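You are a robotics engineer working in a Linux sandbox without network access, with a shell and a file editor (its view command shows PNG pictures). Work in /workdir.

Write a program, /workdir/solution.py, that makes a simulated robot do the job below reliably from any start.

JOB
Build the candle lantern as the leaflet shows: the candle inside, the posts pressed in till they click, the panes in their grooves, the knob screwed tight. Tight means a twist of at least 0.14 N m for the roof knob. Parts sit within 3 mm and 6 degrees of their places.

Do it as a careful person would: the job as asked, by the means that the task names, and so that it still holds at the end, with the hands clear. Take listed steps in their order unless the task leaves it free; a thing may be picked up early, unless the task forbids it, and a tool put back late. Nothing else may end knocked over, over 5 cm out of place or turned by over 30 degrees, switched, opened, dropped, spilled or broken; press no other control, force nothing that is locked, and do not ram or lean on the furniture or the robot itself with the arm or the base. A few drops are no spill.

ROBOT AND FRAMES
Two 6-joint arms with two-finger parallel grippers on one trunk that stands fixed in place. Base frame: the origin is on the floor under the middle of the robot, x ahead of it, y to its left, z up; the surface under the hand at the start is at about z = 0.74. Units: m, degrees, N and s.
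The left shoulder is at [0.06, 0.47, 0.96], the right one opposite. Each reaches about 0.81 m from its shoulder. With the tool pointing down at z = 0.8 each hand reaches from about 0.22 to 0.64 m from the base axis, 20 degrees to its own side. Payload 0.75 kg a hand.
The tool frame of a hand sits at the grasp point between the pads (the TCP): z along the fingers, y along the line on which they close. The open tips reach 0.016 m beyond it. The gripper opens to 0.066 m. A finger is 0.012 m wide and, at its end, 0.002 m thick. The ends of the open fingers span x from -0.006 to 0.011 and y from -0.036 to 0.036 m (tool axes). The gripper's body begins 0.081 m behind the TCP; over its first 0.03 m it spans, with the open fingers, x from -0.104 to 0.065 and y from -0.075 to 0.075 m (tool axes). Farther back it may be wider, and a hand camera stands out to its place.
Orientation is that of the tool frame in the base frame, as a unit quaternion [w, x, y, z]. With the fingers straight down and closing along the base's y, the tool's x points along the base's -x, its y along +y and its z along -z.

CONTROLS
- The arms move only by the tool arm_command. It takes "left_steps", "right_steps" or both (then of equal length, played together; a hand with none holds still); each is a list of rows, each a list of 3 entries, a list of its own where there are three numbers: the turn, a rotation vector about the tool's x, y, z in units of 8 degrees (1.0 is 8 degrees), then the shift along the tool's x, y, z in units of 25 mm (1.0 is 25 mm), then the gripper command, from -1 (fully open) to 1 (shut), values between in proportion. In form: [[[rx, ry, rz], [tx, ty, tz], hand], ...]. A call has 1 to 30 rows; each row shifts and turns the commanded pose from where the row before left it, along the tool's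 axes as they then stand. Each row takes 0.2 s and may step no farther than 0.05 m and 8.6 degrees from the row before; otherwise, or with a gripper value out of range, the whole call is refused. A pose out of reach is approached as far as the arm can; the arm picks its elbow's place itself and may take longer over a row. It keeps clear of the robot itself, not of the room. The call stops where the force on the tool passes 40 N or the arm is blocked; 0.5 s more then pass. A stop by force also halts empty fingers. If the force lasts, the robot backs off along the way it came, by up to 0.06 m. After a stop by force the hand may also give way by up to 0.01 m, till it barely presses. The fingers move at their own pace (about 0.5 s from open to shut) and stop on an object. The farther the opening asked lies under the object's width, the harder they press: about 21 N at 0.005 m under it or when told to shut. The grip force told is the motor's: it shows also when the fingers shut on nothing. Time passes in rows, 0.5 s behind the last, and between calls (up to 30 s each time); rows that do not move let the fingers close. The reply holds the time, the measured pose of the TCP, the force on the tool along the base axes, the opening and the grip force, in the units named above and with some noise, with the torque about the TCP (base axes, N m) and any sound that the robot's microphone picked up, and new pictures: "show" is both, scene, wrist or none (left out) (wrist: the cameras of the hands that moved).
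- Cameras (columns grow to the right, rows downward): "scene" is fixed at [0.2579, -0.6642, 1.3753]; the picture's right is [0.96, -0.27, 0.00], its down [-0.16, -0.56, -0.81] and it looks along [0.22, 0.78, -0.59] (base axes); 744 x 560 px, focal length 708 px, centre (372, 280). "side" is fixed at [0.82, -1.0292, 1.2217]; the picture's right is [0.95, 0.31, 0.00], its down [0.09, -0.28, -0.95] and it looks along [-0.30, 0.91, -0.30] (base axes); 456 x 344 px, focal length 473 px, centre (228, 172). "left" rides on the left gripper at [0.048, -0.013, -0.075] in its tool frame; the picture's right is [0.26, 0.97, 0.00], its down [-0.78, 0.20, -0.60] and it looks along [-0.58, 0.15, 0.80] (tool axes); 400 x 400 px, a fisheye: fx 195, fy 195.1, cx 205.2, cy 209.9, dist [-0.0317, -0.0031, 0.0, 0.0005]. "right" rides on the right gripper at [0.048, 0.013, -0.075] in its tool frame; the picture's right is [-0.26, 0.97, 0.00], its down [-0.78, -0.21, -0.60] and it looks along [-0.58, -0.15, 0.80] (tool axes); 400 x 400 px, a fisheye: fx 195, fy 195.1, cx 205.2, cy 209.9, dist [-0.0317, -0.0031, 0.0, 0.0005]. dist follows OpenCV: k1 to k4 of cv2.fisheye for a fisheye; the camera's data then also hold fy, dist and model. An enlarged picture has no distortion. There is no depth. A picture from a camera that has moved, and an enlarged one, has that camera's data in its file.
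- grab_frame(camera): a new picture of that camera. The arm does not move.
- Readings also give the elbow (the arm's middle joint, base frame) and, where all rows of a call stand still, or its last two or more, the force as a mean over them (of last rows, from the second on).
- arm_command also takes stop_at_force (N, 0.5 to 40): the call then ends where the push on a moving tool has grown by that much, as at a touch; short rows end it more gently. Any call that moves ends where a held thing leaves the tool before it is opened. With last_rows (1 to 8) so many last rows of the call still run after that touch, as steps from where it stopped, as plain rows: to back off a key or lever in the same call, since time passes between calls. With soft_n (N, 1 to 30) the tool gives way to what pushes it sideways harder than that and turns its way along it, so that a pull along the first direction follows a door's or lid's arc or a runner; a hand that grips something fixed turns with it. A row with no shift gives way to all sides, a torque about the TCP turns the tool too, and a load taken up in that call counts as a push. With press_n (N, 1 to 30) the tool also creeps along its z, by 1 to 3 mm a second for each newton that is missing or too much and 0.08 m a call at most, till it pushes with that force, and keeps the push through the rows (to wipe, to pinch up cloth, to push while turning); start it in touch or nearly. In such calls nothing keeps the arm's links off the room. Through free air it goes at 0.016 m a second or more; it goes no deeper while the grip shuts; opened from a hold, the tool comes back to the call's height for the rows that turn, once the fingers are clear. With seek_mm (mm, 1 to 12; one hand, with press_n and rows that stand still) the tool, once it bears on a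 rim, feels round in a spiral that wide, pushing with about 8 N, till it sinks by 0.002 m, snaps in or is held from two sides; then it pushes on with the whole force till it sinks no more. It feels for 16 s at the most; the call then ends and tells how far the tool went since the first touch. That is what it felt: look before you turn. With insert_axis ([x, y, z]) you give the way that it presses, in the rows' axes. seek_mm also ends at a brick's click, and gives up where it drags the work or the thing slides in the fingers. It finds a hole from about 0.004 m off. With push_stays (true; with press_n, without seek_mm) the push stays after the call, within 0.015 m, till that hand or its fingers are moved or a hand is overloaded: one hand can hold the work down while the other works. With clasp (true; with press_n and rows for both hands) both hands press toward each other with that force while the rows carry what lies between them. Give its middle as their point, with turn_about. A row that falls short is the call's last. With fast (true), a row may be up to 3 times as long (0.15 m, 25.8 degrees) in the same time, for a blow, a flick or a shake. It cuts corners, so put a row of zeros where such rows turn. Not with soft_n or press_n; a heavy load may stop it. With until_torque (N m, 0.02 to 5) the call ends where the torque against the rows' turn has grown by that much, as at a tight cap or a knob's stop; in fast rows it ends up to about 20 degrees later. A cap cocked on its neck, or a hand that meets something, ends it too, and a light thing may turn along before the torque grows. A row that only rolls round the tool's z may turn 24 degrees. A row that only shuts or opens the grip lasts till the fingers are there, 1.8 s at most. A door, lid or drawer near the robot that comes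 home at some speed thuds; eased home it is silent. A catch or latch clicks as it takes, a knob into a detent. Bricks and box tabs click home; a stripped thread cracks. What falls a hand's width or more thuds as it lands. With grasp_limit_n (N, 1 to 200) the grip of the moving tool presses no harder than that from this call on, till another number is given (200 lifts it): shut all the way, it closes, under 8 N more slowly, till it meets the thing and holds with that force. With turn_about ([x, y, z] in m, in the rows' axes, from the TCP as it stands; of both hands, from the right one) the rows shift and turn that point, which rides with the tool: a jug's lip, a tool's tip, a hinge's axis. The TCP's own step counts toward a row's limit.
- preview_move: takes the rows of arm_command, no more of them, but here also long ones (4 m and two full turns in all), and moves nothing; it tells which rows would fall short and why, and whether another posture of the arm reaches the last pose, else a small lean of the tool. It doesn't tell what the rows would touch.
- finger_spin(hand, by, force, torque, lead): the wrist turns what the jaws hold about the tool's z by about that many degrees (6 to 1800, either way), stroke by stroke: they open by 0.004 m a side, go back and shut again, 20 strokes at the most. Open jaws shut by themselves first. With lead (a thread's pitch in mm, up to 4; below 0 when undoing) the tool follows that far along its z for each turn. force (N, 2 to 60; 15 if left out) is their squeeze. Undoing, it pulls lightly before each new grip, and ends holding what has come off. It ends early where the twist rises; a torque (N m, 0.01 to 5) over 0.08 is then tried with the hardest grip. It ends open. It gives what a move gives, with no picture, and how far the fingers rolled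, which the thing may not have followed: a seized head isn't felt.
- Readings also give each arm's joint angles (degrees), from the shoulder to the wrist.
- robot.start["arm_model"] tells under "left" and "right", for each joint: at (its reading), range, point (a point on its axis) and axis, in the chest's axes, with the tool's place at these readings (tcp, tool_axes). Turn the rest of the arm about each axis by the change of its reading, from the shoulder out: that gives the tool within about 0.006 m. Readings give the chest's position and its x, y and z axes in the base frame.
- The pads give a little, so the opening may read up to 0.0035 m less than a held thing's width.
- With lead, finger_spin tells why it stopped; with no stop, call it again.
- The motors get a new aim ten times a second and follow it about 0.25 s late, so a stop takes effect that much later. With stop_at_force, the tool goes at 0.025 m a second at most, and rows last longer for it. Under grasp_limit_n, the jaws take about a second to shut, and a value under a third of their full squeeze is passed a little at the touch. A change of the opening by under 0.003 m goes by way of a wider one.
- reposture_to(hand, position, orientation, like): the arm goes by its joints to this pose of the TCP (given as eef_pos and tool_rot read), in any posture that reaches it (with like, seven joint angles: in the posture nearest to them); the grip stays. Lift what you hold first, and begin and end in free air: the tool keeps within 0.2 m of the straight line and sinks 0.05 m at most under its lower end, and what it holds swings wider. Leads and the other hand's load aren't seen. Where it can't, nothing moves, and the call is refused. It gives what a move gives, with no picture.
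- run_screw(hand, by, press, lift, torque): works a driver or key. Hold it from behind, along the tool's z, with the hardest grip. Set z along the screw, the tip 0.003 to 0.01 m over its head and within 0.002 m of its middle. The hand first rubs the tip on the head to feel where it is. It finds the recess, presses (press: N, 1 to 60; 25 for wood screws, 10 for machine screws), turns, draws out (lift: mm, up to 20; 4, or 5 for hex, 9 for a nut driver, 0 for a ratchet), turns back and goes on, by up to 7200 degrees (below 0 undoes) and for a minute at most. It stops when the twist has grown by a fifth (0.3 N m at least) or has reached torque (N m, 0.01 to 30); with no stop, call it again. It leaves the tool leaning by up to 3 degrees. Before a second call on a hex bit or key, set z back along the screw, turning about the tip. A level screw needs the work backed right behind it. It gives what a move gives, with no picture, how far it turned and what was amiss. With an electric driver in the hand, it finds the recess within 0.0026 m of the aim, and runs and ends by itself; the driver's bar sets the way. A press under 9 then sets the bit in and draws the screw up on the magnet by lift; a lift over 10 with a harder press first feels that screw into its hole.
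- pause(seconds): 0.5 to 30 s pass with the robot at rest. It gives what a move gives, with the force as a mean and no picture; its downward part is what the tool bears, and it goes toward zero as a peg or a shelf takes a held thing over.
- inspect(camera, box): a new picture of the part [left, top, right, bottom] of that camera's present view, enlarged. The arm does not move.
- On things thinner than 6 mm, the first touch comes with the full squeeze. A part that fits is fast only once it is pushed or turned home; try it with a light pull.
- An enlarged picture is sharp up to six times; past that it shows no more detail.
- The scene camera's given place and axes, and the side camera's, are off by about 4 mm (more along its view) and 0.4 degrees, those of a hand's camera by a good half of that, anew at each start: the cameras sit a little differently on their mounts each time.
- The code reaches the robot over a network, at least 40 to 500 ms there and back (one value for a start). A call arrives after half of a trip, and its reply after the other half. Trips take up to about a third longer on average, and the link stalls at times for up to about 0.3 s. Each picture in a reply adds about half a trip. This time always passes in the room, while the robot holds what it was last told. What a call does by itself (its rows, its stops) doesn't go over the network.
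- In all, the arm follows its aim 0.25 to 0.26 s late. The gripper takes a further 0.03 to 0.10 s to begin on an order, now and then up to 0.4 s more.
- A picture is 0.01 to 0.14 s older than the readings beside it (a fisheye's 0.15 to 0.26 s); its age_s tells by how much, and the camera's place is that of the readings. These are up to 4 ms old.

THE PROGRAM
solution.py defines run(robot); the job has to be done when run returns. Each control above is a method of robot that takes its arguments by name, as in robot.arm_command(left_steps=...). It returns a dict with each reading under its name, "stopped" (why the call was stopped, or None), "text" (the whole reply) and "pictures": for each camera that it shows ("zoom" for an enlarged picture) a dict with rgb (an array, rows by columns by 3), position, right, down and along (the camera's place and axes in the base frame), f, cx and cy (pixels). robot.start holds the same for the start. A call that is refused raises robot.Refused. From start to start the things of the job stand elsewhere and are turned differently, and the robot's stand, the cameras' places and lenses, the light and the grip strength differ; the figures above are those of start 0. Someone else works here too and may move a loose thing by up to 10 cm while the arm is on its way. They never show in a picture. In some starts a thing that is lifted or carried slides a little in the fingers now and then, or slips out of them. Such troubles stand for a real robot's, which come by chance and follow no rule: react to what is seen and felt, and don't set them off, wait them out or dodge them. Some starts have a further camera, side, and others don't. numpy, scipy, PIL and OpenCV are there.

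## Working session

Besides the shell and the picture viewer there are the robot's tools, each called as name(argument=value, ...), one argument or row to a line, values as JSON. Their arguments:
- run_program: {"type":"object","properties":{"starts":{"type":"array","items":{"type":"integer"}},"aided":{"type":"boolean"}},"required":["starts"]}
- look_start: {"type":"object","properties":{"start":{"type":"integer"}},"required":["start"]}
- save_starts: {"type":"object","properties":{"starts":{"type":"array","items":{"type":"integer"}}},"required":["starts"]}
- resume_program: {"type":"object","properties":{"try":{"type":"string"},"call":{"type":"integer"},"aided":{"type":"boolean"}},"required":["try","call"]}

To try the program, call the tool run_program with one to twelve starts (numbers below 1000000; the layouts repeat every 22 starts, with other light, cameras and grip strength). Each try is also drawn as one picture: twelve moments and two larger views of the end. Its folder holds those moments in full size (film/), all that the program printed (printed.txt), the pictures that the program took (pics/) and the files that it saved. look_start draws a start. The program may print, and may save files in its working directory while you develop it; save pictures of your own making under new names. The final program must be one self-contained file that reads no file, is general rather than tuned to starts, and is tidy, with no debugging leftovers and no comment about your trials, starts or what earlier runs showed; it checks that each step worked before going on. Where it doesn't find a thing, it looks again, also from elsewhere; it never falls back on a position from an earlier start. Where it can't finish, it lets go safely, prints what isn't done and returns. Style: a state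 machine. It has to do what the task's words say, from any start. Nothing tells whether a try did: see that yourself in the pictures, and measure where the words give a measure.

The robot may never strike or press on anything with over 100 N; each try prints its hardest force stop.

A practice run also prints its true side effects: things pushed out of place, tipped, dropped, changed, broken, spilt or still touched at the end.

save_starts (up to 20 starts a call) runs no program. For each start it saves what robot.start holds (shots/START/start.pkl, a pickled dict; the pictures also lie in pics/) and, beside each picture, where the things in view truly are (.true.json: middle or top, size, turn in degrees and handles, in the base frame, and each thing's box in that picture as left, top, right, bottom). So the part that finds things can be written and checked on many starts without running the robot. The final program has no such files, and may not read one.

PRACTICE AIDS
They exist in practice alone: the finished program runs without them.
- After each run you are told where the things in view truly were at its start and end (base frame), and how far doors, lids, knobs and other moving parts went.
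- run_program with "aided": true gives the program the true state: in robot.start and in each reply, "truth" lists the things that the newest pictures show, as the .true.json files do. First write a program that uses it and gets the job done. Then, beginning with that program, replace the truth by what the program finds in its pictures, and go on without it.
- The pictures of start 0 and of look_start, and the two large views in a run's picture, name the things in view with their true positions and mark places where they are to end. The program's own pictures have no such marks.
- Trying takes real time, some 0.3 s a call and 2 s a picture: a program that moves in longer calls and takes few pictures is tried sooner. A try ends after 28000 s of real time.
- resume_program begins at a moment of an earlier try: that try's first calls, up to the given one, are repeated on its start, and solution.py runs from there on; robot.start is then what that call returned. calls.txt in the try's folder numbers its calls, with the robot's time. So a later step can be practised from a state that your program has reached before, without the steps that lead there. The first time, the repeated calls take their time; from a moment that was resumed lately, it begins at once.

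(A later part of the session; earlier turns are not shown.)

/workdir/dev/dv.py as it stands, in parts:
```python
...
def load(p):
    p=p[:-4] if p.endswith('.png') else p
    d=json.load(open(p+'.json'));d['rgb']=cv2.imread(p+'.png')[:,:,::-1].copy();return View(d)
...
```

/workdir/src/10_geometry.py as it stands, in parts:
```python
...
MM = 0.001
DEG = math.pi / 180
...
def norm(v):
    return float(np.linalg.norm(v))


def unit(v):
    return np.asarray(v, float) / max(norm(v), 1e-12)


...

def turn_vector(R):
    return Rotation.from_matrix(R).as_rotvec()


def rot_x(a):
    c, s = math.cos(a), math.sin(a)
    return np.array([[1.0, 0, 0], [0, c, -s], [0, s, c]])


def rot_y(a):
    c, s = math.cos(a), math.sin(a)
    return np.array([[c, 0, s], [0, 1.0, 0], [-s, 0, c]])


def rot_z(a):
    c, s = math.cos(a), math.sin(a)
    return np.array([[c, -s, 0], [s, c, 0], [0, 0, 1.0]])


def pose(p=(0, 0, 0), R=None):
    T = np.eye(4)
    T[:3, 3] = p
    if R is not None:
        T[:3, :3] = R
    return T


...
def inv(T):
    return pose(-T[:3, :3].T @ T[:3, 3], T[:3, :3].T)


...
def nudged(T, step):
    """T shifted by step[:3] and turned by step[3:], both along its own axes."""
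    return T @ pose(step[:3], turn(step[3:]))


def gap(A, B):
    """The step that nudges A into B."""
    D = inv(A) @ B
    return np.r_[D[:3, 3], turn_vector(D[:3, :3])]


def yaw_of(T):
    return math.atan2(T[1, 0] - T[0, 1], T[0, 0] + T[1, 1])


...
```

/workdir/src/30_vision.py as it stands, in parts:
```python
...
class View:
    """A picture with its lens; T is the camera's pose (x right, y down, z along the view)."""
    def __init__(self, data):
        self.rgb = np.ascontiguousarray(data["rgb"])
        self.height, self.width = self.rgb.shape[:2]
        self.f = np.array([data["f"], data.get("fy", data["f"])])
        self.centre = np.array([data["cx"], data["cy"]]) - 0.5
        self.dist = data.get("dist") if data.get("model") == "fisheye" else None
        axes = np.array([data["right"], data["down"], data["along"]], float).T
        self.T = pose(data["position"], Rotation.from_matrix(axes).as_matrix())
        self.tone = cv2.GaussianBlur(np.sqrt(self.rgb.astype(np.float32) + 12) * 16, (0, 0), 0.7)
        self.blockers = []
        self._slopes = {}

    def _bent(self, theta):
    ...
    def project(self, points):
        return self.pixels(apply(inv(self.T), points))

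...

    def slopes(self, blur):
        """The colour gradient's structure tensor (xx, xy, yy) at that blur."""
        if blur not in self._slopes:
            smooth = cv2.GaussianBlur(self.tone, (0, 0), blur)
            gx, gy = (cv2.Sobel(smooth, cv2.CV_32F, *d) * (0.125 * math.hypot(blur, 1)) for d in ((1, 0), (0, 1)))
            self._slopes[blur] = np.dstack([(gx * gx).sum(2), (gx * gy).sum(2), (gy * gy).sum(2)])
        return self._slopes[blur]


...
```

View /workdir/tmp/a.png

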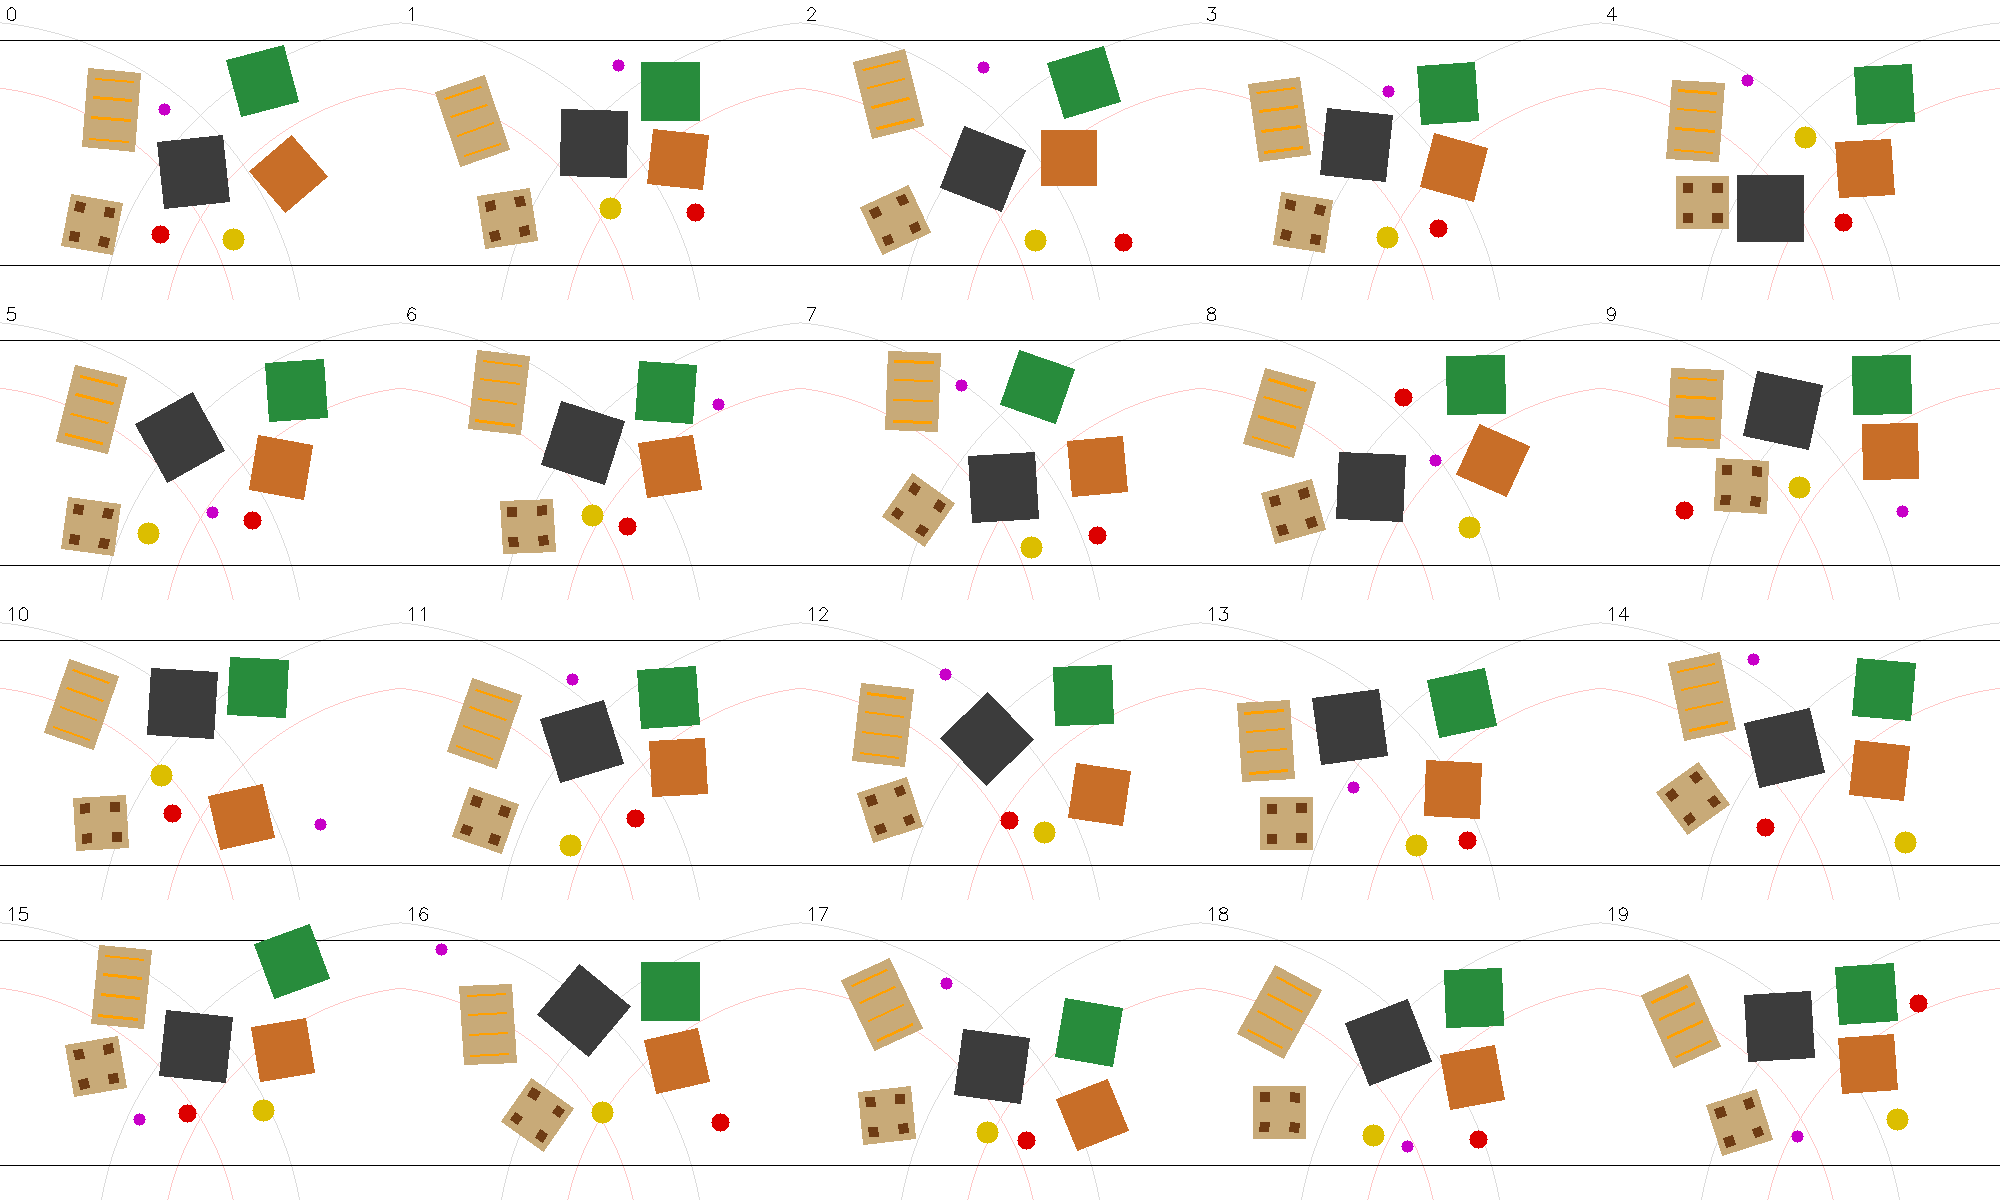

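```bash
cd /workdir && cat dev/a5.py; python3 dev/a5.py; python3 dev/m5.py | cut -c1-220; python3 -c "
import pickle;r=pickle.load(open('shots/0/start.pkl','rb'));m=r['arm_model']['left'];print(m.keys());[print(j) for j in m['joints']] if 'joints' in m else print(m)"
```

```text
exec(open('dev/exlib.py').read())
import sys
np.set_printoptions(precision=2)
for d in sys.argv[1:]:
    log=pickle.load(open(d+'/log.pkl','rb'))
    for m in dict.fromkeys(l[0] for l in log):
        r=[l for l in log if l[0]==m];e=np.degrees([l[2]-l[1] for l in r]);p=np.array([l[3]-fk('left',l[1])[0] for l in r])*1000
        print('%-11s'%m,'mean',e.mean(0),'sd',e.std(0),'pos',p.mean(0),p.std(0))
    E=np.array([l[1]-l[2] for l in log]);T=[]
    for l in log:
        p,R=fk('left',l[2]);J=np.array([np.r_[(fk('left',l[2]+d)[0]-p),rv(fk('left',l[2]+d)[1]@R.T)]/1e-6 for d in np.eye(6)*1e-6]);T.append(J@np.r_[l[4],l[5]])
    T=np.array(T);print('kp',[np.polyfit(E[:,j],T[:,j],1).round(2).tolist() for j in range(6)])
offsets 0 left rms mm [1.66 1.19 0.53] deg [0.16 0.2  0.11] x [ 0.8  0.5 -0.8 -1.2  2.5 -1.1]
offsets 0 right rms mm [1.36 0.74 0.51] deg [0.09 0.11 0.06] x [ 0.1 -0.2  0.5 -0.8 -1.1 -2.7]
offsets 11 left rms mm [0.85 1.46 0.81] deg [0.2  0.13 0.1 ] x [-1.8  0.   0.2  4.1 -0.2 -1.3]
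offsets 11 right rms mm [0.51 0.86 0.48] deg [0.11 0.11 0.06] x [-0.3 -0.6  0.7  0.6  0.1  1.1]
+tool 0 left rms mm [1.36 0.98 0.57] deg [0.16 0.2  0.08] x [ 1.   0.9 -0.9 -1.2  2.3 -0.9  0.4 -1.4 -3.1  0.   0.  -0. ]
+tool 0 right rms mm [0.45 0.36 0.54] deg [0.05 0.14 0.05] x [ 0.3 -0.4  0.5 -0.7 -0.7 -2.6 -0.4 -2.7  1.8  0.4 -0.3 -0. ]
+tool 11 left rms mm [0.6  0.6  0.42] deg [0.08 0.12 0.07] x [-1.6  0.2 -0.4  4.  -0.1 -1.1  3.7 -1.6  0.8 -0.   0.4 -0. ]
+tool 11 right rms mm [0.3  0.52 0.45] deg [0.12 0.1  0.06] x [-0.3 -0.3  0.3  0.8  0.1  1.   1.5 -0.5 -0.6  0.2  0.   0. ]
+sag 0 left rms mm [1.32 0.97 0.53] deg [0.14 0.21 0.08] x [ 1.   1.3 -0.1 -1.2  2.4 -0.9  0.5 -1.5 -3.8  0.  -0.  -0.  -0.7 -2.9 -0.1]
+sag 0 right rms mm [0.36 0.35 0.52] deg [0.04 0.13 0.05] x [ 0.3 -0.3 -0.9 -0.7 -0.7 -2.6 -0.7 -2.7  1.9  0.4 -0.3 -0.  -0.4  4.8 -0.3]
+sag 11 left rms mm [0.6  0.59 0.41] deg [0.08 0.12 0.07] x [-1.6  0.3 -0.8  4.  -0.1 -1.1  3.7 -1.6  0.8 -0.1  0.4 -0.  -0.3  1.2  0.1]
+sag 11 right rms mm [0.29 0.52 0.41] deg [0.12 0.1  0.05] x [-0.3 -0.1 -0.2  0.8  0.2  1.   1.4 -0.4 -1.   0.2  0.   0.  -0.5  1.8 -0.2]
+root 0 left rms mm [0.63 0.46 0.66] deg [0.18 0.19 0.08] x [ 0.4  0.2  0.2 -1.3  2.3 -1.5  0.8 -0.9 -2.7 -0.2 -0.1 -0.   0.3 -1.3 -0.   6.3  2.2 -0.4]
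+root 0 right rms mm [0.36 0.31 0.48] deg [0.05 0.12 0.06] x [ 0.2 -0.7 -0.6 -0.7 -0.5 -2.6 -0.5 -2.9  0.9  0.3 -0.3 -0.   0.1  3.9 -0.4 -0.1  1.6 -2.4]
+root 11 left rms mm [0.44 0.36 0.34] deg [0.1  0.12 0.06] x [-1.3  0.  -0.7  4.  -0.  -0.8  3.6 -1.7 -0.1  0.1  0.4 -0.   0.   1.3 -0.1 -1.2 -2.8 -1.8]
+root 11 right rms mm [0.29 0.38 0.4 ] deg [0.12 0.11 0.06] x [-0.2 -0.5 -0.   0.8  0.3  1.1  1.6 -0.2 -1.5  0.2  0.   0.  -0.1  1.6 -0.3  1.6  0.1 -1.4]
dict_keys(['at', 'range', 'point', 'axis', 'slides', 'tcp', 'tool_axes'])
{'at': [8.48, 5.48, 0.0, 98.86, 0.09, 76.46, 8.46], 'range': [[-175.0, 175.0], [-104.0, 70.0], [0.0, 0.0], [2.0, 178.0], [-175.0, 175.0], [-105.0, 126.0], [-175.0, 175.0]], 'point': [[0.06, 0.47, -0.0481], [0.06, 0.47, 0.0], [0.06, 0.47, 0.0], [0.147, 0.457, 0.2929], [0.3386, 0.4284, 0.2434], [0.4344, 0.4141, 0.2187], [0.433, 0.4142, 0.1139]], 'axis': [[0.0, 0.0, -1.0], [0.1475, 0.9891, 0.0], [0.0, 0.0, 0.0], [0.1475, 0.9891, 0.0], [-0.9583, 0.1429, 0.2476], [0.1472, 0.9891, -0.0015], [0.0139, -0.0006, 0.9999]], 'slides': [False, False, False, False, False, False, False], 'tcp': [0.4317, 0.4143, 0.0189], 'tool_axes': [[-0.9999, -0.0008, 0.0131], [-0.0008, 1.0, 0.0006], [-0.0131, 0.0006, -0.9999]]}
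```

```bash
cd /workdir && python3 dev/a5.py runs/008_start1
cat > src/40_arm.py <<'EOF'


# ---------------------------------------------------------------- the arms

UPPER_ARM, FOREARM, WRIST = 0.30594, 0.3, 0.1998
TOOL_AXES = np.array([[0, 0, 1.0], [0, 1, 0], [-1, 0, 0]])
JOINT_LOW = np.array([-150, -150, 16, -110, 14, -172]) * DEG
JOINT_HIGH = np.array([150, 40, 150, 110, 122, 172]) * DEG
STICTION = np.array([0.25, 0.6, -0.45, 0.3, -0.4, 0.25]) * DEG
SAG = np.array([0, 0.65, 0, 0, 0, 0]) * DEG
FLAW_SPREAD = np.r_[[3 * DEG] * 6, [3 * MM] * 3, [0.2 * DEG] * 3, [2.5 * MM] * 3, [0.3 * DEG] * 3]
FULL_OPENING = 0.066


class Trouble(Exception):
    """A step did not go as planned; the state machine looks again and decides anew."""


def forward(q):
    """The tool's pose from the shoulder."""
    upper = rot_z(q[0]) @ rot_y(q[1])
    lower = upper @ rot_y(q[2])
    hand = lower @ rot_x(q[3]) @ rot_y(q[4]) @ rot_x(q[5])
    return pose(UPPER_ARM * upper[:, 0] + FOREARM * lower[:, 0] + WRIST * hand[:, 0], hand @ TOOL_AXES)


def backward(T):
    """The elbow-up joint angles for a tool pose from the shoulder; the elbow is straight where it is too far."""
    x, y, z = T[:3, 3] - WRIST * T[:3, 2]
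    bend = (x * x + y * y + z * z - UPPER_ARM ** 2 - FOREARM ** 2) / (2 * UPPER_ARM * FOREARM)
    elbow = math.acos(min(1.0, max(-1.0, bend)))
    swing = math.atan2(y, x)
    lift = -math.atan2(z, math.hypot(x, y)) - math.atan2(FOREARM * math.sin(elbow), UPPER_ARM + FOREARM * math.cos(elbow))
    M = (rot_z(swing) @ rot_y(lift + elbow)).T @ T[:3, :3] @ TOOL_AXES.T
    return np.array([swing, lift, elbow, math.atan2(M[1, 0], -M[2, 0]), math.acos(min(1.0, max(-1.0, M[0, 0]))),
                     math.atan2(M[0, 1], M[0, 2])])


def pointing(heading, pitch=0.0):
    """The tool's axes with the fingers down, leaning by pitch toward heading and closing across it."""
    return rot_z(heading) @ rot_y(-pitch) @ np.diag([-1.0, 1, -1])


class Arm:
    """Moves one arm in true poses. Its flaws are the offsets of its joints, its root and its camera."""

    def __init__(self, robot, name):
        self.robot, self.name = robot, name
        self.side = 1 if name == "left" else -1
        self.shoulder = pose((0.06, 0.47 * self.side, 0.96))
        self.flaws = np.zeros(len(FLAW_SPREAD))
        self.held = None
        self.asked = FULL_OPENING
        self._read(robot.start)
        self.mount = inv(self.shoulder @ forward(self.q)) @ View(robot.start["pictures"][name]).T
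        self.aim = self.shoulder @ forward(self.q - SAG)

    def _read(self, reply):
        w, x, y, z = reply[self.name + "_tool_rot"]
        read = pose(reply[self.name + "_eef_pos"], Rotation.from_quat([x, y, z, w]).as_matrix())
        self.q = backward(inv(self.shoulder) @ read)
        self.opening = reply[self.name + "_gripper_width"]
        self.force = np.array(reply[self.name + "_contact_force"])
        self.reply = reply

    def tool_at(self, q, flaws=None):
        flaws = self.flaws if flaws is None else flaws
        return nudged(self.shoulder, flaws[6:12]) @ forward(q + flaws[:6])

    def camera_at(self, q, flaws=None):
        flaws = self.flaws if flaws is None else flaws
        return nudged(self.tool_at(q, flaws) @ self.mount, flaws[12:])

    @property
    def tool(self):
        return self.tool_at(self.q)

    def joints(self, T):
        return backward(inv(nudged(self.shoulder, self.flaws[6:12])) @ T) - self.flaws[:6]

    def slack(self, T):
        """How far the joint nearest to its limit is from it, in radians; below zero out of reach."""
        q = self.joints(T)
        return float(min((q - JOINT_LOW).min(), (JOINT_HIGH - q).min()))

    def heading_to(self, point):
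        return math.atan2(point[1] - self.shoulder[1, 3], point[0] - self.shoulder[0, 3])

    # -- commands

    def call(self, control, **arguments):
        """Runs a control that moves the arm by itself, after which the commanded pose is known only roughly."""
        self._read(getattr(self.robot, control)(**arguments))
        self.resync()
        return self.reply

    def resync(self, share=1.0):
        self.aim = nudged(self.aim, share * gap(self.aim, self.shoulder @ forward(self.q - SAG)))

    def _row(self, step):
        grip = float(np.clip(1 - 2 * self.asked / FULL_OPENING, -1, 1))
        return [(step[3:] / (8 * DEG)).tolist(), (step[:3] / (25 * MM)).tolist(), grip]

    def play(self, path, **options):
        """Commands the joint angles of the path, one row for each, more where a step is too long."""
        rows = []
        for q in path:
            goal = self.shoulder @ forward(q - SAG)
            step = gap(self.aim, goal)
            for left in range(max(1, math.ceil(max(norm(step[:3]) / 0.048, norm(step[3:]) / (8.3 * DEG)))), 0, -1):
                step = gap(self.aim, goal) / left
                rows.append(self._row(step))
                self.aim = nudged(self.aim, step)
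        self._send(rows, options)

    def _send(self, rows, options):
        size = math.ceil(len(rows) / math.ceil(len(rows) / 30))
        for first in range(0, len(rows), size):
            self._read(self.robot.arm_command(**{self.name + "_steps": rows[first:first + size]}, **options))
            if self.reply["stopped"]:
                self.resync()
                raise Trouble(f"the {self.name} arm stopped: {self.reply['stopped']}")

    def rest(self, rows=2, **options):
        self._send([self._row(np.zeros(6))] * rows, options)

    def grip(self, opening, **options):
        self.asked = min(opening, FULL_OPENING)
        self.rest(4, **options)

    def line(self, start, end, pace):
        """Joint angles along a straight line, so many metres to the row."""
        step = gap(start, end)
        count = max(1, math.ceil(max(norm(step[:3]) / pace, norm(step[3:]) / (4 * pace))))
        return [self.joints(nudged(start, step * k / count)) for k in range(1, count + 1)]

    @staticmethod
    def wiggled(path, sizes):
        """The path with a small to and fro of each joint, which keeps their friction from holding them back."""
        return [q + STICTION * size * (-1) ** k for k, (q, size) in enumerate(zip(path, sizes))]

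    def ease_to(self, T, pace=0.012, size=1.6, rows=8):
        """Goes straight to T and lets the wiggle die away there."""
        path = self.line(self.tool, T, pace)
        sizes = np.r_[np.full(len(path), size), np.linspace(size, 0.3, rows), 0, 0]
        self.play(self.wiggled(path + path[-1:] * (rows + 2), sizes))

    def settle(self, T, within=0.6 * MM, height=1.5 * MM, tries=4, pace=0.012):
        """Comes to rest at T in free air, as told by the readings. Returns what is left of the miss."""
        for attempt in range(tries):
            self.ease_to(T, pace)
            self.resync(1.0 if attempt == 0 else 0.7)
            miss = T[:3, 3] - self.tool[:3, 3]
            if norm(miss[:2]) < within and abs(miss[2]) < height:
                break
        return miss

    # -- pictures

    def hand_solids(self, T):
        return [(FINGERS[side], T @ pose((0, side * self.opening / 2, 0))) for side in (-1, 1)] + [(PALM, T)]

    def _placed(self, data):
        view = View(data)
        view.arm, view.q = self, backward(inv(self.shoulder) @ view.T @ inv(self.mount))
        view.T = self.camera_at(view.q)
        view.blockers = self.hand_solids(self.tool_at(view.q))
        return view

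    def look(self):
        return self._placed(self.robot.grab_frame(camera=self.name)["pictures"][self.name])

    def zoom(self, view, points):
        """An enlarged picture round those points of the view."""
        return self._placed(self.robot.inspect(camera=self.name, box=view.box(points))["pictures"]["zoom"])
EOF
python3 - <<'EOF'
import re
p='/workdir/src/30_vision.py';s=open(p).read()
s=s.replace('''    def slopes(self, blur):''','''    def box(self, points):
        """A box of the picture's proportions, within the picture, round those points."""
        pixels, size = self.project(points), np.array([self.width, self.height])
        share = np.clip(((pixels.max(0) - pixels.min(0) + 16) / size).max(), 1 / 6, 0.7)
        corner = np.clip((pixels.max(0) + pixels.min(0) - share * size) / 2, 0, (1 - share) * size)
        return [int(a) for a in np.r_[corner, corner + share * size]]

    def slopes(self, blur):''')
s=s.replace("        self.blockers = []\n","        self.blockers = []\n        self.arm = self.q = None\n")
open(p,'w').write(s)
p='/workdir/src/10_geometry.py';s=open(p).read()
s=s.replace('''def turn_vector(R):
    return Rotation.from_matrix(R).as_rotvec()
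''','''def turn_vector(R):
    skew = np.array([R[2, 1] - R[1, 2], R[0, 2] - R[2, 0], R[1, 0] - R[0, 1]]) / 2
    cosine = (np.trace(R) - 1) / 2
    if cosine < -0.9:
        return Rotation.from_matrix(R).as_rotvec()
    return unit(skew) * math.atan2(norm(skew), cosine)
''')
s=s.replace('''def yaw_of(T):''','''def adjoint(T):
    """Carries a small step along T's own axes over to the frame in which T is given."""
    A = np.kron(np.eye(2), T[:3, :3])
    A[:3, 3:] = np.cross(T[:3, 3], T[:3, :3].T).T
    return A


def yaw_of(T):''')
open(p,'w').write(s)
EOF
```

```text
plain       mean [-0.05  0.09  0.2   0.36 -0.04 -0.16] sd [0.17 0.66 0.57 0.28 0.3  0.33] pos [ 0.04  0.85 -1.77] [1.81 1.61 4.3 ]
plain+wait  mean [-0.05  0.13  0.16  0.41 -0.   -0.2 ] sd [0.14 0.56 0.36 0.2  0.19 0.29] pos [ 0.18  0.87 -1.92] [1.32 1.26 3.82]
slow        mean [ 0.03  0.6   0.13  0.41 -0.04 -0.11] sd [0.23 0.64 0.46 0.25 0.26 0.29] pos [ 0.96  0.94 -5.54] [2.   1.63 3.33]
dith1       mean [ 0.18  0.69  0.07  0.27 -0.12  0.03] sd [0.07 0.11 0.11 0.23 0.18 0.25] pos [ 1.88  1.21 -5.91] [0.41 0.44 1.15]
dith2       mean [ 0.11  0.63 -0.2   0.34  0.25 -0.13] sd [0.09 0.14 0.19 0.18 0.19 0.25] pos [ 1.71  0.91 -4.14] [0.59 0.48 0.68]
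dith3       mean [ 0.1   0.7  -0.4   0.26  0.36 -0.21] sd [0.11 0.14 0.13 0.16 0.23 0.23] pos [ 1.92  0.33 -3.59] [0.65 0.6  1.17]
dith3+wait  mean [ 0.11  0.68 -0.42  0.26  0.35 -0.2 ] sd [0.11 0.14 0.1  0.17 0.18 0.22] pos [ 2.04  0.25 -3.3 ] [0.55 0.49 1.08]
dith4       mean [ 0.05  0.57 -0.3   0.35  0.38 -0.25] sd [0.08 0.18 0.08 0.12 0.15 0.19] pos [ 1.45  0.61 -3.22] [0.55 0.62 1.37]
kp [[0.06, -0.02], [-25.26, 0.18], [-143.7, 0.52], [0.72, -0.01], [5.16, 0.04], [-0.04, 0.0]]
```

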